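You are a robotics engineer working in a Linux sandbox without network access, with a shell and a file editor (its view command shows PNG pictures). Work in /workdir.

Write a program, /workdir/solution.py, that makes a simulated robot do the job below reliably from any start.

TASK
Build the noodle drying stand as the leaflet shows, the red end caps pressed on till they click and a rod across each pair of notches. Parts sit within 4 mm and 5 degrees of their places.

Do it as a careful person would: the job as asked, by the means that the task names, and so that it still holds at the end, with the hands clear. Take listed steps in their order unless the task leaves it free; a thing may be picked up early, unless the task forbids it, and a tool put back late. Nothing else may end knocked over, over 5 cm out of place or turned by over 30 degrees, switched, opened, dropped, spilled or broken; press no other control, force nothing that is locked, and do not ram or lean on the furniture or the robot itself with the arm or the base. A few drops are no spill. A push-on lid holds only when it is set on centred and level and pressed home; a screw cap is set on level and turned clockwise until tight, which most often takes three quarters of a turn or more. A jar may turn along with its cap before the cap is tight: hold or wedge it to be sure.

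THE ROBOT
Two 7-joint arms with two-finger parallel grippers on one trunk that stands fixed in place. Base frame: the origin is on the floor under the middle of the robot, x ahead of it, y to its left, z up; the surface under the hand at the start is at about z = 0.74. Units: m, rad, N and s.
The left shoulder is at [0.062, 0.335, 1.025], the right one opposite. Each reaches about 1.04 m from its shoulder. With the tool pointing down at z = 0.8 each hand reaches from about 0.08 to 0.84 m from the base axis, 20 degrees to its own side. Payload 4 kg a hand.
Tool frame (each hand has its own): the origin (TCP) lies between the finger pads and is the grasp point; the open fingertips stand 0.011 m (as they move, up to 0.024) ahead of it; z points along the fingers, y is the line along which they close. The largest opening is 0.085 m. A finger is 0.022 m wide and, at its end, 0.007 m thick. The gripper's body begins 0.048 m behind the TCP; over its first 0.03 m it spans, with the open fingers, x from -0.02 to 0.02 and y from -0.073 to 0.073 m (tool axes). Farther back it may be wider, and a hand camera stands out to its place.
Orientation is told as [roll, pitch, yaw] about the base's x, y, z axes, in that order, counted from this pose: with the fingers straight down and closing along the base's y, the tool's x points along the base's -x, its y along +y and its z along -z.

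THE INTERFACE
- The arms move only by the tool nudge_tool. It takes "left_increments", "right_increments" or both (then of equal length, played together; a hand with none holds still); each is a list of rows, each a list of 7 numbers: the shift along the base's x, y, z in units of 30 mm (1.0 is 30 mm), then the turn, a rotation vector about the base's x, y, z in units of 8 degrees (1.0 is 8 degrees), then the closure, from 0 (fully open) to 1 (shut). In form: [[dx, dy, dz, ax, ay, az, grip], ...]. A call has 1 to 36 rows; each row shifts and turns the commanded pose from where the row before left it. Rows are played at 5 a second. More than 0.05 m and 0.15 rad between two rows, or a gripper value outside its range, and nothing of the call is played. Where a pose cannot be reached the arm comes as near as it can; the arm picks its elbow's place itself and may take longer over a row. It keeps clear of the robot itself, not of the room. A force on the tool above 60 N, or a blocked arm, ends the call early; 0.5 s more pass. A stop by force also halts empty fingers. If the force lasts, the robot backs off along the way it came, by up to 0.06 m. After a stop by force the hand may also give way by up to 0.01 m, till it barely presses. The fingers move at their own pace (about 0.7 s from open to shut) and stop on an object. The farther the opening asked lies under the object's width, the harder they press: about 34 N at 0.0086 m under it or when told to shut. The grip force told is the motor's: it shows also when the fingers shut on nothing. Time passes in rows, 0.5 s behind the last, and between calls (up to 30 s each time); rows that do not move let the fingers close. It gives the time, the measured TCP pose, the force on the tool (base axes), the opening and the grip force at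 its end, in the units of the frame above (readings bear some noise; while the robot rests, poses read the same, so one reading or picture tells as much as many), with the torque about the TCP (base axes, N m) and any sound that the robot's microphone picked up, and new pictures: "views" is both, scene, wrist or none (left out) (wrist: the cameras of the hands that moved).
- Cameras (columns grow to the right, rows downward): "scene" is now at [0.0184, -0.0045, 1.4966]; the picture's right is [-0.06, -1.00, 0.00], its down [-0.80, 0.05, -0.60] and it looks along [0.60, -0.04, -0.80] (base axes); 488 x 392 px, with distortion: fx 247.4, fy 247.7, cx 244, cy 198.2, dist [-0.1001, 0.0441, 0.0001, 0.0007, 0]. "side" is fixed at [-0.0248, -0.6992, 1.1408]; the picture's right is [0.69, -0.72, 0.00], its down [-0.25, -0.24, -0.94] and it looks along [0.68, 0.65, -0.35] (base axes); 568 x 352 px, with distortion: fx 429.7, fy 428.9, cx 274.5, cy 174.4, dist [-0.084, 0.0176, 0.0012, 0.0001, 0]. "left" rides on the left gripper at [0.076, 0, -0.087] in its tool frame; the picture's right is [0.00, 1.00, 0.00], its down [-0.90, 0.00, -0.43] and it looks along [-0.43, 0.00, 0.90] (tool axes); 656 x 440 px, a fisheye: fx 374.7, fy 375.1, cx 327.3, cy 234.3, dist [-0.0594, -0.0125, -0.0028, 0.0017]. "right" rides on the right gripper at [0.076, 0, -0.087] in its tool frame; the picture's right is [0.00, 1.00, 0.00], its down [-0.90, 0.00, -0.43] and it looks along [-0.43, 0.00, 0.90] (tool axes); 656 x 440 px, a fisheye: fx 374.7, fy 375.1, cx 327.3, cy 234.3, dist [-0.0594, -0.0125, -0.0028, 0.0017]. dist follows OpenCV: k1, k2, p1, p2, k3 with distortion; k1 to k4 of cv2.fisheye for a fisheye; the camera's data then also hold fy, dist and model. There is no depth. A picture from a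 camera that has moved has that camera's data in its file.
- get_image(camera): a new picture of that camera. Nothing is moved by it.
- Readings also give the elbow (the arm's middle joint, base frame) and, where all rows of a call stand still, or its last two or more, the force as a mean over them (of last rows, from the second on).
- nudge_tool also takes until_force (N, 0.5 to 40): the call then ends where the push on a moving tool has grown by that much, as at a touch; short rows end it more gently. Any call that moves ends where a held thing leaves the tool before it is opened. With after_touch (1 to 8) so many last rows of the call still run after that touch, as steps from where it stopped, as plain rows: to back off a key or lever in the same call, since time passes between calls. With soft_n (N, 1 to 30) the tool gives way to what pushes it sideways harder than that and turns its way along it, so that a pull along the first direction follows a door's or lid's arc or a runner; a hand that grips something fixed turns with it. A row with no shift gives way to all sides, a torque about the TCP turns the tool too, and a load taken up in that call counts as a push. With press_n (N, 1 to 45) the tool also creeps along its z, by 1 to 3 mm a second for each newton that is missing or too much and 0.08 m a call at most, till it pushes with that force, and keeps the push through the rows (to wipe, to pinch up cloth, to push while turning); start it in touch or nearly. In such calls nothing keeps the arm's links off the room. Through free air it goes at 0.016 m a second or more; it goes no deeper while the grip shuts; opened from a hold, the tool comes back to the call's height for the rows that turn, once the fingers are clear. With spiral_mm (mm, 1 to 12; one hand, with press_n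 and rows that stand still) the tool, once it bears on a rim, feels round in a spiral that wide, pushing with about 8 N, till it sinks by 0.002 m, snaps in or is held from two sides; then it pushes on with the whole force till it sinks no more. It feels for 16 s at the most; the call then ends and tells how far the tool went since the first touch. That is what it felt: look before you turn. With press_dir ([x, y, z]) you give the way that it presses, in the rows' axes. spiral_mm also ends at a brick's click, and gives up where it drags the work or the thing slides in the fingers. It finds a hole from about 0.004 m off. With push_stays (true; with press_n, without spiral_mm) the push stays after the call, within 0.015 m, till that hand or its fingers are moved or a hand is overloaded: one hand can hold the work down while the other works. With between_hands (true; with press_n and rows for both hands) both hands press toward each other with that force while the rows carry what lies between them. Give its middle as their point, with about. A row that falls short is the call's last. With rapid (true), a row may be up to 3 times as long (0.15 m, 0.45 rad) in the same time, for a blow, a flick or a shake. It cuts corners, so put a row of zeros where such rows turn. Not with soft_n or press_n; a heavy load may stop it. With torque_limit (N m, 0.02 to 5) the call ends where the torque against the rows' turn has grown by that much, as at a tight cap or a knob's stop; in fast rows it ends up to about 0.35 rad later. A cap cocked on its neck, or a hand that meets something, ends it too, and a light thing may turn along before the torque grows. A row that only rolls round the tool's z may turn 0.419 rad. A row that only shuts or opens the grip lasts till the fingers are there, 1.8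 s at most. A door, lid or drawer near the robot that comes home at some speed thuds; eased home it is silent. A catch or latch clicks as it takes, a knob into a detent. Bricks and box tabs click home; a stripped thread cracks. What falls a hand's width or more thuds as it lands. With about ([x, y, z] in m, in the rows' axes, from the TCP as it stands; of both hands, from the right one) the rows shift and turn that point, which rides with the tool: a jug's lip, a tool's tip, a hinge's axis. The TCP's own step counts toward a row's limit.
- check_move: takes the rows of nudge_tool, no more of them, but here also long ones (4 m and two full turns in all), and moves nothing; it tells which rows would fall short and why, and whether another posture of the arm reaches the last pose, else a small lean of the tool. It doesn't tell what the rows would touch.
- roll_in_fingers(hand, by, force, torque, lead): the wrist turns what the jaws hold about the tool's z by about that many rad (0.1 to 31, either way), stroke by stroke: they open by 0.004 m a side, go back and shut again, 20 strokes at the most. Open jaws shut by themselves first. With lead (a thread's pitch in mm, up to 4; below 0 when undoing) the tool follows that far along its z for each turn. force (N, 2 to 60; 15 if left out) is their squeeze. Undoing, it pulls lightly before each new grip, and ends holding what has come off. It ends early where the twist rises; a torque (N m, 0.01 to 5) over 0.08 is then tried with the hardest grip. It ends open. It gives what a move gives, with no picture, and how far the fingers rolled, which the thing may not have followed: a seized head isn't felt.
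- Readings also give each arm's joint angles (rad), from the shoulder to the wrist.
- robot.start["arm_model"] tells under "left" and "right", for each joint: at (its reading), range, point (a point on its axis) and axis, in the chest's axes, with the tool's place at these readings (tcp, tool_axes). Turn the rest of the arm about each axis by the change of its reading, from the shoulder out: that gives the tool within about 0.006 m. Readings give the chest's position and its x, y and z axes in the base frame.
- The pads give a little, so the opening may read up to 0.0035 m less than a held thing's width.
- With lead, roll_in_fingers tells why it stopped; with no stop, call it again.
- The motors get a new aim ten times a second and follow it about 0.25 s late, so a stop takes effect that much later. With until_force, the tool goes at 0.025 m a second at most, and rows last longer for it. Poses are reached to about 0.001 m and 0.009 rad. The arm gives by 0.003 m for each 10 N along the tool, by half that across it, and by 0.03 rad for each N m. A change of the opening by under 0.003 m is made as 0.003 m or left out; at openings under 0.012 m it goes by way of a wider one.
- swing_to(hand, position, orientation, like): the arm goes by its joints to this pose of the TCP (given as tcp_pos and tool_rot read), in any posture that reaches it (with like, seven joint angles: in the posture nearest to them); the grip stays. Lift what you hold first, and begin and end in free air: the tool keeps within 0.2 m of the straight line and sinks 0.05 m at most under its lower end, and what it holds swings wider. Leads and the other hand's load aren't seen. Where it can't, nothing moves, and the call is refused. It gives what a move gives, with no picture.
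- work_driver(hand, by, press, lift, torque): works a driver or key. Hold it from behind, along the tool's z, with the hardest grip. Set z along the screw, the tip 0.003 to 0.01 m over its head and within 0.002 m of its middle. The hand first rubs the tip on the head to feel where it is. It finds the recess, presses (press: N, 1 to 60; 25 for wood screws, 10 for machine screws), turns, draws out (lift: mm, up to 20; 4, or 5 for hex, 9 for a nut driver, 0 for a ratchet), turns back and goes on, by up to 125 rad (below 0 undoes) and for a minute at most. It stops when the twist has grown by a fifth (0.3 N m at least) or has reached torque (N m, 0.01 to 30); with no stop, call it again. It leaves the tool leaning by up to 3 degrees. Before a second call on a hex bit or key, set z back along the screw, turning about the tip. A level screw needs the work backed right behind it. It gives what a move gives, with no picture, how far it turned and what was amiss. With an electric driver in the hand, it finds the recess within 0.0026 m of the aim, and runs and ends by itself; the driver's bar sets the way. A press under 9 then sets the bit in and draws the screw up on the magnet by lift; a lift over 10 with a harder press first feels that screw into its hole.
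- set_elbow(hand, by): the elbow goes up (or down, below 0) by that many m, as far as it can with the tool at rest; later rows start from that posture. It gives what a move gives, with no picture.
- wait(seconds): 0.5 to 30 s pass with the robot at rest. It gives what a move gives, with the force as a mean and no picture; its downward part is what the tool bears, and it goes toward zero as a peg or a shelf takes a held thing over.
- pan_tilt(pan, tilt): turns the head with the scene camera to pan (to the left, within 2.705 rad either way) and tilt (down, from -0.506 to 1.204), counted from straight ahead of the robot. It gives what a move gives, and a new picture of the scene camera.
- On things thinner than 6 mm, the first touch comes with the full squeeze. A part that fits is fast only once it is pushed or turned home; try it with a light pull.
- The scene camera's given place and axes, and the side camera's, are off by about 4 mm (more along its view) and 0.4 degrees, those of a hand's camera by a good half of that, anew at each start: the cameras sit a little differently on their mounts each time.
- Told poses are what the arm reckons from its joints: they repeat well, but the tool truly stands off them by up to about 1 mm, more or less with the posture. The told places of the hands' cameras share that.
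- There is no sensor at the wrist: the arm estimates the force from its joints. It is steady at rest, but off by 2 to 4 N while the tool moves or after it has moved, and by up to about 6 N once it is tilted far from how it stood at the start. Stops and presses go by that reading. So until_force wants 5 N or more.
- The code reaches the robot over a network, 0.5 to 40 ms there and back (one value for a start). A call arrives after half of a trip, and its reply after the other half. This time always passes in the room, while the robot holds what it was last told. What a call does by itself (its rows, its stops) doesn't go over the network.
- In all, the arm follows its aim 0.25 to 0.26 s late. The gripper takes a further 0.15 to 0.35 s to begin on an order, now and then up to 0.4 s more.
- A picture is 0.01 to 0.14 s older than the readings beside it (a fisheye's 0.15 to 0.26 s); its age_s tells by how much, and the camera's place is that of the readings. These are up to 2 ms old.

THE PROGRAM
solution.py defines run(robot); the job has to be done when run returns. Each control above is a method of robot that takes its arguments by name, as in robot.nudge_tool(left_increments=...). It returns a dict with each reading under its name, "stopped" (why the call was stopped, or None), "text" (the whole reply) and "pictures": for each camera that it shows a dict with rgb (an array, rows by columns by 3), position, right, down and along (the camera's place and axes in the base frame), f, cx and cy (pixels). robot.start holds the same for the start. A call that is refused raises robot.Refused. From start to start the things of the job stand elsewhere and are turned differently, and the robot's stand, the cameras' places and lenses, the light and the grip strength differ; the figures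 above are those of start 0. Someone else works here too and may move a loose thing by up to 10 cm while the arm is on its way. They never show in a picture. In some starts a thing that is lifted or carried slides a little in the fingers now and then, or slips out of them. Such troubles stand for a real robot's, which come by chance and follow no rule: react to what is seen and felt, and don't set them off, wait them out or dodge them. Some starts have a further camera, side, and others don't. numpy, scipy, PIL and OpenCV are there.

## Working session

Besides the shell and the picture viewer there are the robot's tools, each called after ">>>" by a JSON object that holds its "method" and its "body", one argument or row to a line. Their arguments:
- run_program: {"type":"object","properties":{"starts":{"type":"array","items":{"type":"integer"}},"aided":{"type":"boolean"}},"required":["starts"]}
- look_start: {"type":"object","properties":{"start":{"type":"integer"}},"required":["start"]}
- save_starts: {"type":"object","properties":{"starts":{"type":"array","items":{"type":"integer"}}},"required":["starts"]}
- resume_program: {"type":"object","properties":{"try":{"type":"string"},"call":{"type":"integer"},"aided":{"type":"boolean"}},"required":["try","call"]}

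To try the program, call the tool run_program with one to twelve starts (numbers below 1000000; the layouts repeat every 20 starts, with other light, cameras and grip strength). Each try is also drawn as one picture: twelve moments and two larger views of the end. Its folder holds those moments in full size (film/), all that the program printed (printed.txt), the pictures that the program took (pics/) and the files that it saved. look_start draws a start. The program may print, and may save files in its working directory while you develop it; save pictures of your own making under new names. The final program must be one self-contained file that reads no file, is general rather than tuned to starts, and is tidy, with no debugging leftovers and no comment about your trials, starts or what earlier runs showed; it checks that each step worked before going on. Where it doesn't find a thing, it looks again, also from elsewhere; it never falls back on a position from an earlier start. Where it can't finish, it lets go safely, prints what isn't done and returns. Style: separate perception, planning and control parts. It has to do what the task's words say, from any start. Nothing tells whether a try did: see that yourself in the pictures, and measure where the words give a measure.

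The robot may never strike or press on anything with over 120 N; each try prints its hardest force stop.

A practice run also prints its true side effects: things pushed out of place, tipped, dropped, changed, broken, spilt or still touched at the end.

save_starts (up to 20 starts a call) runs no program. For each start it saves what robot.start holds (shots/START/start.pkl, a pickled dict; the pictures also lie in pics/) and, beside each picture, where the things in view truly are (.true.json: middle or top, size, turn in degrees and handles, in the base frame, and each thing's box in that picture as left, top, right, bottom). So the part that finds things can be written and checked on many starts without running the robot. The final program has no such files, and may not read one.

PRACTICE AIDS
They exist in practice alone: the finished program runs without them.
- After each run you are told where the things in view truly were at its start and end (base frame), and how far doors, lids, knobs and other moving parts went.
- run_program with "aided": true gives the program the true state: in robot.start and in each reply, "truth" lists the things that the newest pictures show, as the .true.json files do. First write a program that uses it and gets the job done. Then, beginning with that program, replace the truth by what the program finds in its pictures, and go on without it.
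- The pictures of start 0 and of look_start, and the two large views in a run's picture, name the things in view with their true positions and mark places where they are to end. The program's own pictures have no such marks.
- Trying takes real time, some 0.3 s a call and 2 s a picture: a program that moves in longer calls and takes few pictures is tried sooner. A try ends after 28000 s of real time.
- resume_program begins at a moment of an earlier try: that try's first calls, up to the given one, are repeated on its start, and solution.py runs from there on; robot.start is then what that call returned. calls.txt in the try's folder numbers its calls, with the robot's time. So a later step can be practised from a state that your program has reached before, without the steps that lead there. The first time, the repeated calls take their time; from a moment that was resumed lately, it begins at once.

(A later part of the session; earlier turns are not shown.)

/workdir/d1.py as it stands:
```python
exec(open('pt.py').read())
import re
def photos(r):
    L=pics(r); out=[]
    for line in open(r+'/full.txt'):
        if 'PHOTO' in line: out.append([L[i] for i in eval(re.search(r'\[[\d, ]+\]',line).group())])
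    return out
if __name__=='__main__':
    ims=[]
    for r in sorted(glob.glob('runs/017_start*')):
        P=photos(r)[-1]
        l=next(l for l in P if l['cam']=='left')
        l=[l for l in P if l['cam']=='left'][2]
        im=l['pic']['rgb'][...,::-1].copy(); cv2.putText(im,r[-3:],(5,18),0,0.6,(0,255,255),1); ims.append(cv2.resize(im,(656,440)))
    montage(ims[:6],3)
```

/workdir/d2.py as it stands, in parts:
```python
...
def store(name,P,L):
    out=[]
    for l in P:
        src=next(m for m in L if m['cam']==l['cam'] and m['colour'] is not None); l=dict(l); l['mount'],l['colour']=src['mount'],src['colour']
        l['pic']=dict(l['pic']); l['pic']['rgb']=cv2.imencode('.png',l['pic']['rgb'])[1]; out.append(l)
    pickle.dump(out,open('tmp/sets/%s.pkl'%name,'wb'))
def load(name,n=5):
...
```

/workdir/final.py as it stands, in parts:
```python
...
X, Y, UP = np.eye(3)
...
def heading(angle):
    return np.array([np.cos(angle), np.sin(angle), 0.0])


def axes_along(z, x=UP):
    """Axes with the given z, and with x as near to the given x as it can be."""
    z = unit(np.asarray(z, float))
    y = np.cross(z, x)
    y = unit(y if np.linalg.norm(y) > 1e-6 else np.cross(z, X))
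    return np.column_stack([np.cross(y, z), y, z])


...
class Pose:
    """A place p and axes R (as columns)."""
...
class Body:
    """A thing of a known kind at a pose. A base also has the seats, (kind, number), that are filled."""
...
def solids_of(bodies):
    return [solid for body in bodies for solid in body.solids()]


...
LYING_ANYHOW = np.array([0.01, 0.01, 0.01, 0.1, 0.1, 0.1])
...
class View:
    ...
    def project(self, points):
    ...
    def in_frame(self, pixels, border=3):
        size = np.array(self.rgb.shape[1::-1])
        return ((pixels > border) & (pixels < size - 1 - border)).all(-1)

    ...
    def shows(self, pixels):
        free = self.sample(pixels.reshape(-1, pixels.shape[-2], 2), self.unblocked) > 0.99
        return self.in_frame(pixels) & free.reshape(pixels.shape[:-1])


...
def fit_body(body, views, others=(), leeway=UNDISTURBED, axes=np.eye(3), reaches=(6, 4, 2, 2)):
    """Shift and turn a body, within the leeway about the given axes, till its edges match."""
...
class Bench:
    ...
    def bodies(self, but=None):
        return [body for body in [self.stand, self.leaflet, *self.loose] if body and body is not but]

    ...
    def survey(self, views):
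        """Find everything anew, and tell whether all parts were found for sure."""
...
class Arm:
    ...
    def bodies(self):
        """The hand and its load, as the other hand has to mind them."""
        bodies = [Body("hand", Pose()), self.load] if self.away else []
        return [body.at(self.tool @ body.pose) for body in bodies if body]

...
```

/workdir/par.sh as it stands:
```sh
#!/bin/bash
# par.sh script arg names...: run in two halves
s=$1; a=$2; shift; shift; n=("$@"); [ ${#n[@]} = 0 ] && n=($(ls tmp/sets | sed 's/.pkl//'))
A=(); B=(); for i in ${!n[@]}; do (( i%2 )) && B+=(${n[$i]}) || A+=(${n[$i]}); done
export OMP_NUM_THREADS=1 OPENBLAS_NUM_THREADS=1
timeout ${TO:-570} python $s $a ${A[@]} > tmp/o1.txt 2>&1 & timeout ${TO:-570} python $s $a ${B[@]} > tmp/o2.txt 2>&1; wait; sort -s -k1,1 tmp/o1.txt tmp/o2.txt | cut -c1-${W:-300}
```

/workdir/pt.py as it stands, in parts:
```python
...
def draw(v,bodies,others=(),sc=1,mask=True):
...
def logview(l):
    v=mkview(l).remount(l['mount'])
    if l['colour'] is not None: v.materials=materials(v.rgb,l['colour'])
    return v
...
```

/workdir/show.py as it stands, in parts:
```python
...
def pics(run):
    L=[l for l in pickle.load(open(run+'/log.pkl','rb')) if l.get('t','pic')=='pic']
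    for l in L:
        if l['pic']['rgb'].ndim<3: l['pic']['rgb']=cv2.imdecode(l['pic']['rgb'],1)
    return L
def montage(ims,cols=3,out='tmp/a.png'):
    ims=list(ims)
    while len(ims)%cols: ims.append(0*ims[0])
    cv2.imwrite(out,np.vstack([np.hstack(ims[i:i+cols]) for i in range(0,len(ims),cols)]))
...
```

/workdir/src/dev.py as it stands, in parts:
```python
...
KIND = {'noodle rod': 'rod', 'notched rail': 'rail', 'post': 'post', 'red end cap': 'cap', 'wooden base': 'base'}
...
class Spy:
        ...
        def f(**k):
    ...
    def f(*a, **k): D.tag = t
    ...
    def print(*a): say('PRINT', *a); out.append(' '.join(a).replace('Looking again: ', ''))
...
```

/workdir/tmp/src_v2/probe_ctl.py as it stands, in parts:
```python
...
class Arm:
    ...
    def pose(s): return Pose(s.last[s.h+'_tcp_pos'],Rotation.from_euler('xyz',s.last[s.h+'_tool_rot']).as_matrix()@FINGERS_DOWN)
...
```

>>> {"method": "run_program", "body": {
  "starts": [100,5,317,14,6,300],
  "aided": true
}}

```text
start 100: the program ran to its end; ended at 639 s after 348 calls; force stops 0; side effects: none; picture: runs/023_start100/film.png
truly, at the start (base frame, m): wooden base middle [0.576, -0.102, 0.755], turned -93.0 degrees; post middle [0.658, -0.387, 0.831], turned -90.0 degrees; post middle [0.603, -0.387, 0.831], turned -90.0 degrees; post middle [0.548, -0.387, 0.831], turned -90.0 degrees; post middle [0.493, -0.387, 0.831], turned -90.0 degrees; notched rail middle [0.455, -0.122, 0.75], turned -87.0 degrees; notched rail middle [0.403, -0.025, 0.75], turned -90.0 degrees; noodle rod middle [0.555, 0.085, 0.758], turned -90.0 degrees; noodle rod middle [0.529, 0.119, 0.758], turned -91.0 degrees; noodle rod middle [0.533, 0.156, 0.758], turned -90.0 degrees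; noodle rod middle [0.533, 0.19, 0.758], turned -90.0 degrees; noodle rod middle [0.533, 0.228, 0.758], turned -90.0 degrees; noodle rod middle [0.562, 0.31, 0.746], turned -95.0 degrees; red end cap middle [0.784, -0.343, 0.751], turned -34.0 degrees; red end cap middle [0.543, -0.286, 0.751], turned 85.0 degrees; red end cap middle [0.409, -0.278, 0.751], turned -101.0 degrees
truly, at the end (base frame, m): wooden base middle [0.577, -0.101, 0.755], turned -93.0 degrees; post middle [0.51, -0.219, 0.836], turned -93.0 degrees; post middle [0.63, -0.226, 0.836], turned -93.0 degrees; post middle [0.524, 0.024, 0.836], turned -86.0 degrees; post middle [0.644, 0.018, 0.836], turned -90.0 degrees; notched rail middle [0.637, -0.104, 0.905], turned -93.0 degrees; notched rail middle [0.517, -0.098, 0.905], turned -93.0 degrees; noodle rod middle [0.583, -0.011, 0.913], turned -93.0 degrees; noodle rod middle [0.581, -0.047, 0.913], turned -93.0 degrees; noodle rod middle [0.578, -0.082, 0.913], turned -93.0 degrees; noodle rod middle [0.576, -0.119, 0.913], turned -93.0 degrees; noodle rod middle [0.575, -0.155, 0.913], turned -93.0 degrees; noodle rod middle [0.571, -0.19, 0.913], turned 87.0 degrees; red end cap middle [0.51, -0.219, 0.926], turned -7.0 degrees; red end cap middle [0.63, -0.226, 0.928], turned 51.0 degrees; red end cap middle [0.524, 0.024, 0.926], turned -104.0 degrees
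The stand is built. cpu 58 pics 80

start 5: the program ran to its end; ended at 1789 s after 827 calls; force stops 0; side effects: none; picture: runs/023_start5/film.png
truly, at the start (base frame, m): wooden base middle [0.434, 0.011, 0.755], turned -88.0 degrees; post middle [0.508, -0.287, 0.831], turned -90.0 degrees; post middle [0.453, -0.287, 0.831], turned -90.0 degrees; post middle [0.398, -0.287, 0.831], turned -90.0 degrees; post middle [0.343, -0.287, 0.831], turned -90.0 degrees; notched rail middle [0.301, -0.012, 0.75], turned -88.0 degrees; notched rail middle [0.247, 0.038, 0.75], turned 91.0 degrees; noodle rod middle [0.383, 0.184, 0.758], turned -90.0 degrees; noodle rod middle [0.375, 0.22, 0.758], turned -90.0 degrees; noodle rod middle [0.383, 0.256, 0.758], turned -90.0 degrees; noodle rod middle [0.383, 0.29, 0.758], turned -90.0 degrees; noodle rod middle [0.366, 0.327, 0.758], turned -89.0 degrees; noodle rod middle [0.392, 0.397, 0.746], turned -98.0 degrees; red end cap middle [0.632, -0.24, 0.751], turned -24.0 degrees; red end cap middle [0.271, -0.216, 0.751], turned -81.0 degrees; red end cap middle [0.358, -0.191, 0.751], turned -137.0 degrees
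truly, at the end (base frame, m): wooden base middle [0.434, 0.012, 0.755], turned -89.0 degrees; post middle [0.491, 0.136, 0.836], turned -81.0 degrees; post middle [0.371, 0.133, 0.836], turned -81.0 degrees; post middle [0.497, -0.108, 0.836], turned -90.0 degrees; post middle [0.377, -0.111, 0.836], turned -88.0 degrees; notched rail middle [0.374, 0.011, 0.905], turned -88.0 degrees; notched rail middle [0.494, 0.014, 0.905], turned 91.0 degrees; noodle rod middle [0.431, 0.103, 0.913], turned -88.0 degrees; noodle rod middle [0.434, 0.066, 0.913], turned -89.0 degrees; noodle rod middle [0.432, 0.031, 0.913], turned -88.0 degrees; noodle rod middle [0.435, -0.006, 0.913], turned -89.0 degrees; noodle rod middle [0.435, -0.042, 0.913], turned -89.0 degrees; noodle rod middle [0.436, -0.078, 0.913], turned -89.0 degrees; red end cap middle [0.377, -0.111, 0.926], turned -43.0 degrees; red end cap middle [0.371, 0.133, 0.926], turned -79.0 degrees; red end cap middle [0.491, 0.136, 0.926], turned -165.0 degrees
a rail slipped out of the fingers. | a cap is not where it was. | no cap was found that can be grasped. | the fingers met something on their way to a cap. | a cap is not where it was. | a cap is not where it was. | a cap is not where it was. | a cap is not where it was. | The stand is built. cpu 305 pics 260

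start 317: the program ran to its end; ended at 548 s after 326 calls; force stops 0; side effects: none; picture: runs/023_start317/film.png
truly, at the start (base frame, m): wooden base middle [0.48, -0.143, 0.755], turned 90.0 degrees; post middle [0.558, -0.437, 0.831], turned -90.0 degrees; post middle [0.503, -0.437, 0.831], turned -90.0 degrees; post middle [0.448, -0.437, 0.831], turned -90.0 degrees; post middle [0.393, -0.437, 0.831], turned -90.0 degrees; notched rail middle [0.36, -0.134, 0.75], turned 95.0 degrees; notched rail middle [0.298, -0.181, 0.75], turned -88.0 degrees; noodle rod middle [0.433, 0.034, 0.758], turned -90.0 degrees; noodle rod middle [0.433, 0.07, 0.758], turned -90.0 degrees; noodle rod middle [0.433, 0.106, 0.758], turned -90.0 degrees; noodle rod middle [0.433, 0.14, 0.758], turned -90.0 degrees; noodle rod middle [0.49, 0.179, 0.758], turned -89.0 degrees; noodle rod middle [0.537, 0.246, 0.746], turned -95.0 degrees; red end cap middle [0.529, -0.315, 0.751], turned 97.0 degrees; red end cap middle [0.525, -0.363, 0.751], turned -148.0 degrees; red end cap middle [0.369, -0.308, 0.751], turned -103.0 degrees
truly, at the end (base frame, m): wooden base middle [0.48, -0.143, 0.755], turned 90.0 degrees; post middle [0.539, -0.265, 0.836], turned -90.0 degrees; post middle [0.54, -0.021, 0.836], turned -90.0 degrees; post middle [0.42, -0.02, 0.836], turned -90.0 degrees; post middle [0.419, -0.264, 0.836], turned -88.0 degrees; notched rail middle [0.54, -0.143, 0.905], turned 90.0 degrees; notched rail middle [0.42, -0.142, 0.905], turned -90.0 degrees; noodle rod middle [0.481, -0.052, 0.913], turned -91.0 degrees; noodle rod middle [0.48, -0.089, 0.913], turned -90.0 degrees; noodle rod middle [0.479, -0.124, 0.913], turned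 -91.0 degrees; noodle rod middle [0.479, -0.161, 0.913], turned -90.0 degrees; noodle rod middle [0.479, -0.196, 0.913], turned 89.0 degrees; noodle rod middle [0.479, -0.232, 0.913], turned -90.0 degrees; red end cap middle [0.42, -0.02, 0.926], turned 98.0 degrees; red end cap middle [0.541, -0.021, 0.928], turned -147.0 degrees; red end cap middle [0.418, -0.264, 0.926], turned -104.0 degrees
The stand is built. cpu 51 pics 78

start 14: the program ran to its end; ended at 842 s after 444 calls; force stops 0; side effects: none; picture: runs/023_start14/film.png
truly, at the start (base frame, m): wooden base middle [0.483, 0.003, 0.755], turned -90.0 degrees; post middle [0.558, -0.287, 0.831], turned -90.0 degrees; post middle [0.503, -0.287, 0.831], turned -90.0 degrees; post middle [0.448, -0.287, 0.831], turned -90.0 degrees; post middle [0.393, -0.287, 0.831], turned -90.0 degrees; notched rail middle [0.356, 0.001, 0.75], turned -87.0 degrees; notched rail middle [0.296, 0.028, 0.75], turned -93.0 degrees; noodle rod middle [0.433, 0.184, 0.758], turned -90.0 degrees; noodle rod middle [0.455, 0.22, 0.758], turned -89.0 degrees; noodle rod middle [0.433, 0.256, 0.758], turned -90.0 degrees; noodle rod middle [0.433, 0.29, 0.758], turned -90.0 degrees; noodle rod middle [0.454, 0.326, 0.758], turned -91.0 degrees; noodle rod middle [0.454, 0.395, 0.746], turned -90.0 degrees; red end cap middle [0.513, -0.332, 0.751], turned 124.0 degrees; red end cap middle [0.486, -0.218, 0.751], turned -114.0 degrees; red end cap middle [0.347, -0.179, 0.751], turned 86.0 degrees
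truly, at the end (base frame, m): wooden base middle [0.483, 0.003, 0.755], turned -90.0 degrees; post middle [0.543, -0.119, 0.836], turned -91.0 degrees; post middle [0.543, 0.125, 0.836], turned -90.0 degrees; post middle [0.423, 0.125, 0.836], turned -88.0 degrees; post middle [0.423, -0.119, 0.836], turned -90.0 degrees; notched rail middle [0.543, 0.004, 0.905], turned -90.0 degrees; notched rail middle [0.423, 0.003, 0.905], turned -90.0 degrees; noodle rod middle [0.483, 0.094, 0.913], turned -89.0 degrees; noodle rod middle [0.484, 0.057, 0.913], turned -89.0 degrees; noodle rod middle [0.483, 0.022, 0.913], turned -89.0 degrees; noodle rod middle [0.483, -0.014, 0.913], turned -89.0 degrees; noodle rod middle [0.482, -0.051, 0.913], turned -90.0 degrees; noodle rod middle [0.485, -0.087, 0.913], turned -90.0 degrees; red end cap middle [0.423, -0.119, 0.926], turned 125.0 degrees; red end cap middle [0.543, 0.125, 0.928], turned -114.0 degrees; red end cap middle [0.423, 0.125, 0.928], turned 85.0 degrees
no cap was found that can be grasped. | a cap is not where it was. | The stand is built. cpu 115 pics 134

start 6: the program ran to its end; ended at 642 s after 341 calls; force stops 0; side effects: none; picture: runs/023_start6/film.png
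truly, at the start (base frame, m): wooden base middle [0.433, -0.133, 0.755], turned -92.0 degrees; post middle [0.508, -0.437, 0.831], turned -90.0 degrees; post middle [0.453, -0.437, 0.831], turned -90.0 degrees; post middle [0.398, -0.437, 0.831], turned -90.0 degrees; post middle [0.343, -0.437, 0.831], turned -90.0 degrees; notched rail middle [0.314, -0.157, 0.75], turned -88.0 degrees; notched rail middle [0.246, -0.19, 0.75], turned -88.0 degrees; noodle rod middle [0.383, 0.034, 0.758], turned -90.0 degrees; noodle rod middle [0.39, 0.07, 0.758], turned -90.0 degrees; noodle rod middle [0.404, 0.106, 0.758], turned -89.0 degrees; noodle rod middle [0.383, 0.14, 0.758], turned -90.0 degrees; noodle rod middle [0.374, 0.175, 0.758], turned -90.0 degrees; noodle rod middle [0.387, 0.261, 0.746], turned -85.0 degrees; red end cap middle [0.429, -0.37, 0.751], turned -22.0 degrees; red end cap middle [0.394, -0.325, 0.751], turned -113.0 degrees; red end cap middle [0.34, -0.352, 0.751], turned -101.0 degrees
truly, at the end (base frame, m): wooden base middle [0.433, -0.133, 0.755], turned -92.0 degrees; post middle [0.497, -0.013, 0.836], turned -91.0 degrees; post middle [0.376, -0.009, 0.836], turned -91.0 degrees; post middle [0.489, -0.257, 0.836], turned -92.0 degrees; post middle [0.369, -0.253, 0.836], turned -92.0 degrees; notched rail middle [0.493, -0.135, 0.905], turned -92.0 degrees; notched rail middle [0.373, -0.131, 0.905], turned -92.0 degrees; noodle rod middle [0.431, -0.114, 0.913], turned -92.0 degrees; noodle rod middle [0.436, -0.042, 0.913], turned -92.0 degrees; noodle rod middle [0.433, -0.15, 0.913], turned -92.0 degrees; noodle rod middle [0.432, -0.187, 0.913], turned -91.0 degrees; noodle rod middle [0.434, -0.078, 0.913], turned -92.0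 degrees; noodle rod middle [0.431, -0.223, 0.913], turned -92.0 degrees; red end cap middle [0.497, -0.013, 0.926], turned -23.0 degrees; red end cap middle [0.376, -0.009, 0.926], turned -174.0 degrees; red end cap middle [0.489, -0.257, 0.926], turned -12.0 degrees
The stand is built. cpu 97 pics 78

start 300: the program ran to its end; ended at 598 s after 339 calls; force stops 0; side effects: none; picture: runs/023_start300/film.png
truly, at the start (base frame, m): wooden base middle [0.576, -0.102, 0.755], turned -93.0 degrees; post middle [0.658, -0.387, 0.831], turned -90.0 degrees; post middle [0.603, -0.387, 0.831], turned -90.0 degrees; post middle [0.548, -0.387, 0.831], turned -90.0 degrees; post middle [0.493, -0.387, 0.831], turned -90.0 degrees; notched rail middle [0.455, -0.122, 0.75], turned -87.0 degrees; notched rail middle [0.403, -0.025, 0.75], turned -90.0 degrees; noodle rod middle [0.555, 0.085, 0.758], turned -90.0 degrees; noodle rod middle [0.529, 0.119, 0.758], turned -91.0 degrees; noodle rod middle [0.533, 0.156, 0.758], turned -90.0 degrees; noodle rod middle [0.533, 0.19, 0.758], turned -90.0 degrees; noodle rod middle [0.533, 0.228, 0.758], turned -90.0 degrees; noodle rod middle [0.562, 0.31, 0.746], turned -95.0 degrees; red end cap middle [0.784, -0.343, 0.751], turned -34.0 degrees; red end cap middle [0.543, -0.286, 0.751], turned 85.0 degrees; red end cap middle [0.409, -0.278, 0.751], turned -101.0 degrees
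truly, at the end (base frame, m): wooden base middle [0.578, -0.1, 0.755], turned -94.0 degrees; post middle [0.511, -0.218, 0.836], turned -93.0 degrees; post middle [0.63, -0.225, 0.836], turned -93.0 degrees; post middle [0.526, 0.026, 0.836], turned -93.0 degrees; post middle [0.645, 0.018, 0.836], turned -89.0 degrees; notched rail middle [0.638, -0.104, 0.905], turned -94.0 degrees; notched rail middle [0.518, -0.096, 0.905], turned -94.0 degrees; noodle rod middle [0.584, -0.01, 0.913], turned -94.0 degrees; noodle rod middle [0.582, -0.046, 0.913], turned -94.0 degrees; noodle rod middle [0.579, -0.083, 0.913], turned -94.0 degrees; noodle rod middle [0.576, -0.118, 0.913], turned -94.0 degrees; noodle rod middle [0.573, -0.189, 0.913], turned -94.0 degrees; noodle rod middle [0.575, -0.153, 0.913], turned -94.0 degrees; red end cap middle [0.51, -0.218, 0.926], turned -8.0 degrees; red end cap middle [0.631, -0.225, 0.926], turned 82.0 degrees; red end cap middle [0.526, 0.026, 0.926], turned -104.0 degrees
The stand is built. cpu 59 pics 78
```

```bash
cd /workdir; cat runs/023_start14/printed.txt | cut -c1-200; for s in 5 14; do echo == $s; grep -E "PASS|DRAG|SETDOWN|DROP|PRINT|SURVEY|PICK .* cap|grasp cap|thud|PRESS" runs/023_start$s/full.txt | sed -E 's/\[([0-9]+), [0-9, ]*, ([0-9]+)\] filled/[\1-\2] filled/' | cut -c1-250 | head -62; done
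```

```text
no cap was found that can be grasped. | a cap is not where it was. | The stand is built. cpu 115 pics 134
== 5
  71.3 c44 SURVEY 9.3s True [5-19] filled 0 lacking [0, 0, 0, 0] [('post', [0.398, -0.287, 0.831], 1.0), ('post', [0.453, -0.287, 0.831], 1.0), ('post', [0.343, -0.287, 0.831], 1.0), ('post', [0.508, -0.287, 0.831], 1.0)]
 229.4 c115     right 13 [0.3006, -0.0114, 0.9578] F [-1.4, -0.4, 1.7] w 0.0 stopped in row 4 (right hand): the held thing left the tool; the comma ['heard: thud']
 229.4 c115 PRINT Looking again: a rail slipped out of the fingers.
 273.3 c138 SURVEY 7.7s True [33-42] filled 4 lacking [0, 0, 0, 0] [('rail', [0.247, 0.039, 0.75], 0.0), ('rail', [0.307, -0.01, 0.751], 0.0)]
 318.7 c160 PASS left [-0.4, -0.0, 17.5] [-1.0, 0.0, -0.003]
 339.6 c170 PASSED left at [0.46, 0.064, 1.146] lean [-0.77, 0.01] yaw 3.1 -> at [0.388, -0.013, 1.092] lean [0.8, -0.02] yaw 3.1
 356.4 c178 PICK right cap [0.441, -0.204, 0.751] [-0.0, 0.0, 1.0] at [0.441, -0.204, 0.768] lean [-0.0, -0.0] yaw 1.6 out [-0.0, 0.0, 0.05] q [1.4, 0.7, 0.9, 1.4, -0.5, 1.3, -2.1]
 360.7 c180   grasp cap 0.00 0.07 n40 [0.0, 0.0, 0.0] rot 0.0 terr [83.2, -13.5, -0.1] tilt 0
 360.7 c180 PRINT Looking again: a cap is not where it was.
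 400.6 c204 SURVEY 4.6s True [51-60] filled 6 lacking [0, 0, 0, 0] [('cap', [0.358, -0.191, 0.751], 1.0), ('cap', [0.631, -0.242, 0.75], -0.0), ('cap', [0.349, -0.245, 0.751], 1.0), ('cap', [0.27, -0.216, 0.751], 1.0)]
 400.6 c204 PICK left cap [0.358, -0.191, 0.751] [0.0, -0.0, 1.0] at [0.358, -0.191, 0.768] lean [-0.0, 0.0] yaw 2.1 out [0.0, 0.0, 0.05] q [0.2, 0.2, 0.4, 1.8, -0.3, 1.1, 1.8]
 412.3 c207   grasp cap 0.90 0.93 n40 [0.1, 0.5, 0.2] rot 0.0 terr [0.1, 0.4, 0.1] tilt 0
 430.8 c220 PRESS ('cap', 0)
 442.4 c228 PICK left cap [0.27, -0.216, 0.751] [0.0, -0.0, 1.0] at [0.27, -0.216, 0.768] lean [0.0, 0.0] yaw 1.6 out [0.0, -0.0, 0.05] q [0.5, 0.4, 0.1, 1.5, -0.1, 1.2, 1.2]
 449.4 c231   grasp cap 0.90 0.93 n40 [0.8, 1.0, 0.2] rot 0.1 terr [-0.0, 1.1, 0.1] tilt 0
 467.1 c243 PRESS ('cap', 1)
 478.7 c251 PICK left cap [0.349, -0.245, 0.751] [-0.0, -0.0, 1.0] at [0.349, -0.24, 0.771] lean [-0.25, -0.0] yaw 1.6 out [-0.0, 0.0, 0.05] q [0.6, 0.2, 0.1, 1.8, -0.0, 1.1, 1.0]
 486.1 c254   grasp cap 0.81 0.80 n40 [0.2, 1.1, 0.2] rot 0.1 terr [-282.6, -3.9, 0.1] tilt 0
 503.5 c267 PRESS ('cap', 2)
 515.6 c275 DRAGGED False
 515.6 c275 DRAGGED False
 515.6 c275 DRAGGED False
 515.6 c275 PRINT Looking again: no cap was found that can be grasped.
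 564.7 c298 SURVEY 4.1s True [70-79] filled 9 lacking [0, 0, 0, 0] [('cap', [0.631, -0.242, 0.75], 0.0)]
 590.0 c306 DRAGGED True
 631.0 c328 SURVEY 4.0s True [80-89] filled 9 lacking [0, 0, 0, 0] [('cap', [0.616, -0.246, 0.75], 0.0)]
 631.0 c328 PICK left cap [0.616, -0.246, 0.75] [-0.971, -0.24, 0.0] at [0.598, -0.25, 0.762] lean [0.26, -1.07] yaw -2.9 out [0.0, 0.0, 0.05] q [0.6, 0.2, 0.9, 1.8, -0.4, 1.2, 1.9]
 644.3 c331   grasp cap 0.95 0.93 n40 [-0.4, 2.5, -0.0] rot 0.9 terr [0.7, 1.8, -0.7] tilt 89
 647.8 c333 PRINT Looking again: the fingers met something on their way to a cap.
 751.4 c385 SURVEY 10.3s True [91-114] filled 9 lacking [0, 0, 0, 0] [('cap', [0.616, -0.245, 0.75], -0.0)]
 788.6 c394 DRAGGED True
 830.3 c416 SURVEY 3.9s True [115-124] filled 9 lacking [0, 0, 0, 0] [('cap', [0.62, -0.244, 0.75], 0.0)]
 856.8 c424 DRAGGED True
 897.0 c446 SURVEY 4.0s True [125-134] filled 9 lacking [0, 0, 0, 0] [('cap', [0.603, -0.249, 0.751], -1.0)]
 897.0 c446 PICK right cap [0.603, -0.249, 0.751] [-0.0, -0.0, -1.0] at [0.603, -0.268, 0.762] lean [1.1, 0.0] yaw -1.6 out [0.0, -0.0, 0.05] q [0.1, 0.5, 0.9, 1.2, -0.4, 1.6, 2.3]
 926.1 c450   grasp cap 0.52 0.54 n40 [-2.3, 0.6, 0.1] rot 0.0 terr [-0.7, 0.2, -0.1] tilt 180
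 926.1 c450 PRINT Looking again: a cap is not where it was.
 971.6 c475 SURVEY 4.0s True [136-145] filled 9 lacking [0, 0, 0, 0] [('cap', [0.603, -0.249, 0.751], -1.0)]
 971.6 c475 PICK right cap [0.603, -0.249, 0.751] [-0.0, -0.0, -1.0] at [0.603, -0.268, 0.762] lean [1.1, 0.0] yaw -1.6 out [0.0, -0.0, 0.05] q [0.1, 0.5, 0.9, 1.2, -0.4, 1.6, 2.3]
1000.9 c479   grasp cap 0.48 0.59 n40 [-2.5, 0.0, 0.1] rot 0.0 terr [-0.9, -0.1, -0.0] tilt 180
1000.9 c479 PRINT Looking again: a cap is not where it was.
1047.3 c505 SURVEY 4.0s True [147-156] filled 9 lacking [0, 0, 0, 0] [('cap', [0.602, -0.25, 0.751], -1.0)]
1047.3 c505 PICK right cap [0.602, -0.25, 0.751] [0.0, -0.0, -1.0] at [0.602, -0.269, 0.762] lean [1.1, -0.0] yaw -1.6 out [-0.0, 0.0, 0.05] q [0.0, 0.5, 0.8, 1.2, -0.4, 1.6, 2.3]
1075.3 c509   grasp cap 0.57 0.54 n40 [-1.8, 0.7, 0.1] rot 0.0 terr [-0.7, -0.3, 0.0] tilt 180
1075.3 c509 PRINT Looking again: a cap is not where it was.
1182.0 c563 SURVEY 10.3s True [158-181] filled 9 lacking [0, 0, 0, 0] [('cap', [0.602, -0.249, 0.751], -1.0)]
1182.0 c563 PICK right cap [0.602, -0.249, 0.751] [-0.0, -0.0, -1.0] at [0.602, -0.268, 0.762] lean [1.1, 0.0] yaw -1.6 out [0.0, -0.0, 0.05] q [0.5, 0.1, 0.9, 1.8, -0.1, 1.2, 0.5]
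1217.2 c566   grasp cap 0.57 0.54 n40 [-0.7, -0.9, 0.1] rot 0.1 terr [0.5, -1.0, -0.0] tilt 180
1217.2 c566 PRINT Looking again: a cap is not where it was.
1262.9 c591 SURVEY 5.5s False [183-192] filled 9 lacking [0, 0, 0, 0] [('cap', [0.602, -0.249, 0.751], -1.0)]
1296.5 c605 SURVEY 7.8s False [183-199] filled 9 lacking [0, 0, 0, 0] [('cap', [0.602, -0.249, 0.751], -1.0)]
1336.7 c621 SURVEY 11.6s False [183-206] filled 9 lacking [0, 0, 0, 0] [('cap', [0.602, -0.249, 0.751], -1.0)]
1336.7 c621 PICK right cap [0.602, -0.249, 0.751] [-0.0, -0.0, -1.0] at [0.602, -0.268, 0.762] lean [1.1, 0.0] yaw -1.6 out [0.0, -0.0, 0.05] q [0.4, 0.1, 0.8, 1.8, -0.1, 1.2, 0.5]
1372.9 c624   grasp cap 0.67 0.72 n40 [-1.4, -1.2, 0.3] rot 0.1 terr [-0.1, -1.5, 0.2] tilt 180
1380.0 c629 SETDOWN 216
1432.7 c655 SURVEY 4.1s True [208-217] filled 9 lacking [0, 0, 0, 0] [('cap', [0.505, -0.172, 0.75], 0.0)]
1432.7 c655 PICK right cap [0.505, -0.172, 0.75] [0.002, 1.0, 0.0] at [0.505, -0.176, 0.767] lean [0.25, -0.0] yaw 1.6 out [0.0, 0.0, 0.05] q [-0.0, 0.5, 0.7, 1.2, -0.3, 1.6, 2.2]
1451.9 c659   grasp cap 0.86 0.89 n40 [-0.1, 1.2, 0.4] rot 0.2 terr [0.0, 1.0, -0.3] tilt 90
1459.5 c664 SETDOWN 216
1510.3 c691 SURVEY 4.0s True [219-228] filled 9 lacking [0, 0, 0, 0] [('cap', [0.456, -0.198, 0.75], 0.0)]
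1510.3 c691 PICK right cap [0.456, -0.198, 0.75] [-0.696, 0.718, 0.0] at [0.456, -0.198, 0.767] lean [0.0, -0.0] yaw 2.3 out [0.0, 0.0, 0.05] q [-0.0, 0.5, 0.7, 1.2, -0.3, 1.6, 2.2]
1526.0 c695   grasp cap 0.90 0.89 n40 [-0.4, 1.2, -0.1] rot 0.4 terr [-0.4, 1.0, -0.8] tilt 89
== 14
  75.6 c45 SURVEY 10.6s False [5-19] filled 0 lacking [0, 0, 1, 0] [('post', [0.448, -0.288, 0.831], 1.0), ('post', [0.503, -0.288, 0.831], 1.0), ('post', [0.393, -0.288, 0.831], 1.0), ('post', [0.558, -0.288, 0.831], 1.0)]
 114.6 c59 SURVEY 14.4s False [5-26] filled 0 lacking [0, 0, 0, 0] [('post', [0.503, -0.287, 0.831], 1.0), ('post', [0.448, -0.287, 0.831], 1.0), ('post', [0.393, -0.287, 0.831], 1.0), ('post', [0.558, -0.288, 0.831], 1.0)]
 160.2 c74 SURVEY 19.2s False [5-33] filled 0 lacking [0, 0, 1, 0] [('post', [0.503, -0.288, 0.831], 1.0), ('post', [0.448, -0.287, 0.831], 1.0), ('post', [0.393, -0.287, 0.831], 1.0), ('post', [0.558, -0.288, 0.831], 1.0)]
 320.3 c163 PICK right cap [0.486, -0.219, 0.751] [-0.0, 0.0, 1.0] at [0.486, -0.219, 0.768] lean [-0.0, -0.0] yaw 1.6 out [-0.0, 0.0, 0.05] q [0.9, 0.5, 0.2, 1.4, -0.1, 1.2, 0.9]
 328.2 c165   grasp cap 0.90 0.93 n40 [-1.2, 1.1, 0.3] rot 0.0 terr [-1.3, -0.0, 0.1] tilt 0
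 346.0 c177 PRESS ('cap', 0)
 353.1 c183 PICK right cap [0.346, -0.179, 0.751] [0.0, -0.0, 1.0] at [0.346, -0.179, 0.768] lean [0.0, 0.0] yaw -1.6 out [0.0, -0.0, 0.05] q [0.9, 1.0, 0.9, 0.4, -0.7, 1.8, -2.2]
 370.0 c186   grasp cap 0.95 0.93 n40 [1.3, -0.7, 0.2] rot 0.1 terr [0.6, -0.6, 0.1] tilt 0
 388.1 c199 PICK right cap [0.299, -0.148, 0.751] [0.0, -0.0, 1.0] at [0.303, -0.148, 0.767] lean [0.0, 0.25] yaw 0.0 out [0.0, -0.0, 0.05] q [1.0, 0.7, 0.3, 1.0, -0.2, 1.5, 0.8]
 400.7 c201   grasp cap 0.90 0.93 n40 [0.6, 0.9, 0.1] rot 0.1 terr [-0.3, 0.3, -0.0] tilt 0
 420.0 c214 PRINT Looking again: no cap was found that can be grasped.
 461.5 c237 SURVEY 4.4s False [61-70] filled 9 lacking [0, 0, 0, 0] [('cap', [0.513, -0.334, 0.751], 1.0)]
 493.9 c251 SURVEY 6.4s True [61-77] filled 9 lacking [0, 0, 0, 0] [('cap', [0.513, -0.334, 0.751], 1.0)]
 493.9 c251 PICK right cap [0.513, -0.334, 0.751] [-0.0, -0.0, 1.0] at [0.513, -0.334, 0.768] lean [-0.0, -0.0] yaw -1.6 out [-0.0, 0.0, 0.05] q [-0.1, 0.4, 0.6, 1.2, -0.2, 1.6, 2.2]
 508.0 c255   grasp cap 0.10 0.07 n40 [-2.1, -0.3, 0.0] rot 0.0 terr [26.9, 5.8, -0.1] tilt 0
 508.0 c255 PRINT Looking again: a cap is not where it was.
 609.7 c307 SURVEY 10.4s True [79-102] filled 9 lacking [0, 0, 0, 0] [('cap', [0.483, -0.342, 0.751], 1.0)]
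 609.7 c307 PICK right cap [0.483, -0.342, 0.751] [-0.0, 0.0, 1.0] at [0.483, -0.342, 0.768] lean [-0.0, -0.0] yaw -1.6 out [-0.0, 0.0, 0.05] q [0.4, 0.3, 1.0, 1.7, -0.3, 1.3, 0.6]
 625.9 c310   grasp cap 0.90 0.93 n40 [1.2, 0.6, 0.3] rot 0.1 terr [0.1, -1.6, 0.1] tilt 0
 644.0 c323 PRESS ('cap', 3)
 836.6 c442 SURVEY 1.7s True [124-133] filled 16 lacking [0, 0, 0, 0] []
 841.7 c444 PRINT The stand is built.
```

```bash
cd /workdir; grep -E "PASS|DRAG|SETDOWN|DROP|PRINT|SURVEY|PICK .* cap|grasp cap|thud|PRESS|lined|lower" runs/023_start5/full.txt | sed -E 's/\[([0-9]+), [0-9, ]*, ([0-9]+)\] filled/[\1-\2] filled/' | awk '$1>1526 && $1<1640' | cut -c1-200; cat > e2.py <<'E'
exec(open('d2.py').read().split("if __name__=='__main__':\n    for name")[0])
for name,run,rng in (('f5a','023_start5',range(51,61)),('f5b','023_start5',range(70,80)),('f5c','023_start5',range(91,115)),('f5d','023_start5',range(125,135)),('f5e','023_start5',range(208,218)),('f5f','023_start5',range(219,229)),('f14a','023_start14',[*range(5,10),*range(15,34)])):
    L=pics('runs/'+run); store(name,[L[i] for i in rng],L)
L=pics('runs/023_start5'); ims=[]
def crop(l,p,b=None):
    v=logview(l); c=v.project(np.array(p)); 
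    if not v.in_frame(c): return
    im=draw(v,[b] if b else [],(),4,False); x,y=(c*4).astype(int); im=cv2.copyMakeBorder(im,160,160,160,160,0); ims.append(im[y:y+320,x:x+320])
for i in range(51,61): crop(L[i],(0.632,-0.24,0.751))
for i in (135,146,207): 
    b=Body('cap',Pose((0.603,-0.249,0.751),axes_along(-UP))); f=fit_body(b,[logview(L[i])]); crop(L[i],b.pose.p,f.body)
montage(ims,5)
E
python e2.py
cat > t12.py <<'E'
exec(open('d2.py').read().split("if __name__=='__main__':\n    for name")[0])
for name in sys.argv[2:]:
    B,V,T=load(name,int(sys.argv[1])); B.survey(V); s=''
    for t in T:
        if KIND[t['name']]!='cap' or t['centre'][2]>0.9 or t['centre'][2]<0.7: continue
        known=[b for b in B.bodies() if b.kind!='cap']; S=solids_of(known); p=np.array(t['centre'])
        W=[v for v in V if v.shows(v.project(p[None,None])).all()]
        if len(W)<2: continue
        F=[fit_body(Body('cap',q),W,S,LYING_ANYHOW) for q in [Pose(p)]+[Pose(p,axes_along(heading(a))) for a in np.arange(6)*np.pi/6]]
        b=max(F[1:],key=lambda f:f.support); s+=' | t%d %.2f/%.2f n%d/%d'%(t['tilt'],F[0].support,b.support,F[0].count,b.count)
    print(name,s,flush=True)
E
./par.sh t12.py 5 f5a f5b f5c f5d f5e f5f n103_0 n100_0 n105_0 n107_0 d311a d311c d313a d306c d302a e401a
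```

```text
1539.0 c702   lined up at [0.378, -0.129, 0.926] lean [1.57, 0.04] yaw 1.6
1542.6 c704   lower True off [-0.1, 0.3, 2.6]
1545.1 c707 PRESS ('cap', 3)
1590.5 c726   lined up at [0.451, -0.078, 0.934] lean [-0.01, 0.25] yaw -3.1
1593.5 c728   lower True off [0.0, -0.1, 0.3]
1624.6 c740   lined up at [0.45, -0.037, 0.931] lean [-0.27, 0.23] yaw 3.1
1627.6 c742   lower True off [-0.2, -0.4, -0.0]
d302a  | t0 0.92/0.77 n218/202 | t0 0.96/0.72 n300/300 | t0 0.97/0.75 n320/320
d306c  | t0 0.94/0.70 n257/291 | t180 0.72/0.67 n262/257 | t0 0.93/0.75 n263/262
d311a  | t89 0.62/0.87 n240/240 | t90 0.79/0.91 n320/320
d311c  | t89 0.64/0.86 n240/240 | t90 0.76/0.85 n300/320
d313a  | t0 0.95/0.72 n263/262 | t90 0.70/0.92 n193/200 | t90 0.67/0.90 n182/185
e401a  | t0 0.98/0.72 n120/120 | t0 0.97/0.70 n283/282 | t0 0.89/0.71 n163/159
f5a  | t0 0.98/0.79 n106/104 | t0 0.97/0.71 n291/291 | t0 0.97/0.69 n190/191
f5b  | t0 0.95/0.78 n106/106
f5c  | t89 0.77/0.93 n80/80
f5d  | t180 0.87/0.82 n80/80
f5e  | t90 0.79/0.98 n234/230
f5f  | t89 0.65/0.95 n280/280
n100_0  | t0 0.98/0.75 n120/120 | t0 0.93/0.79 n297/297 | t0 0.98/0.75 n240/240
n103_0  | t0 0.87/0.74 n215/226 | t0 0.94/0.79 n285/281 | t0 0.96/0.73 n320/320
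n105_0  | t0 0.98/0.81 n120/111 | t0 0.99/0.73 n320/320 | t0 0.99/0.79 n307/308
n107_0  | t0 0.75/0.72 n180/180 | t0 0.94/0.76 n262/263 | t0 0.99/0.75 n320/320
```

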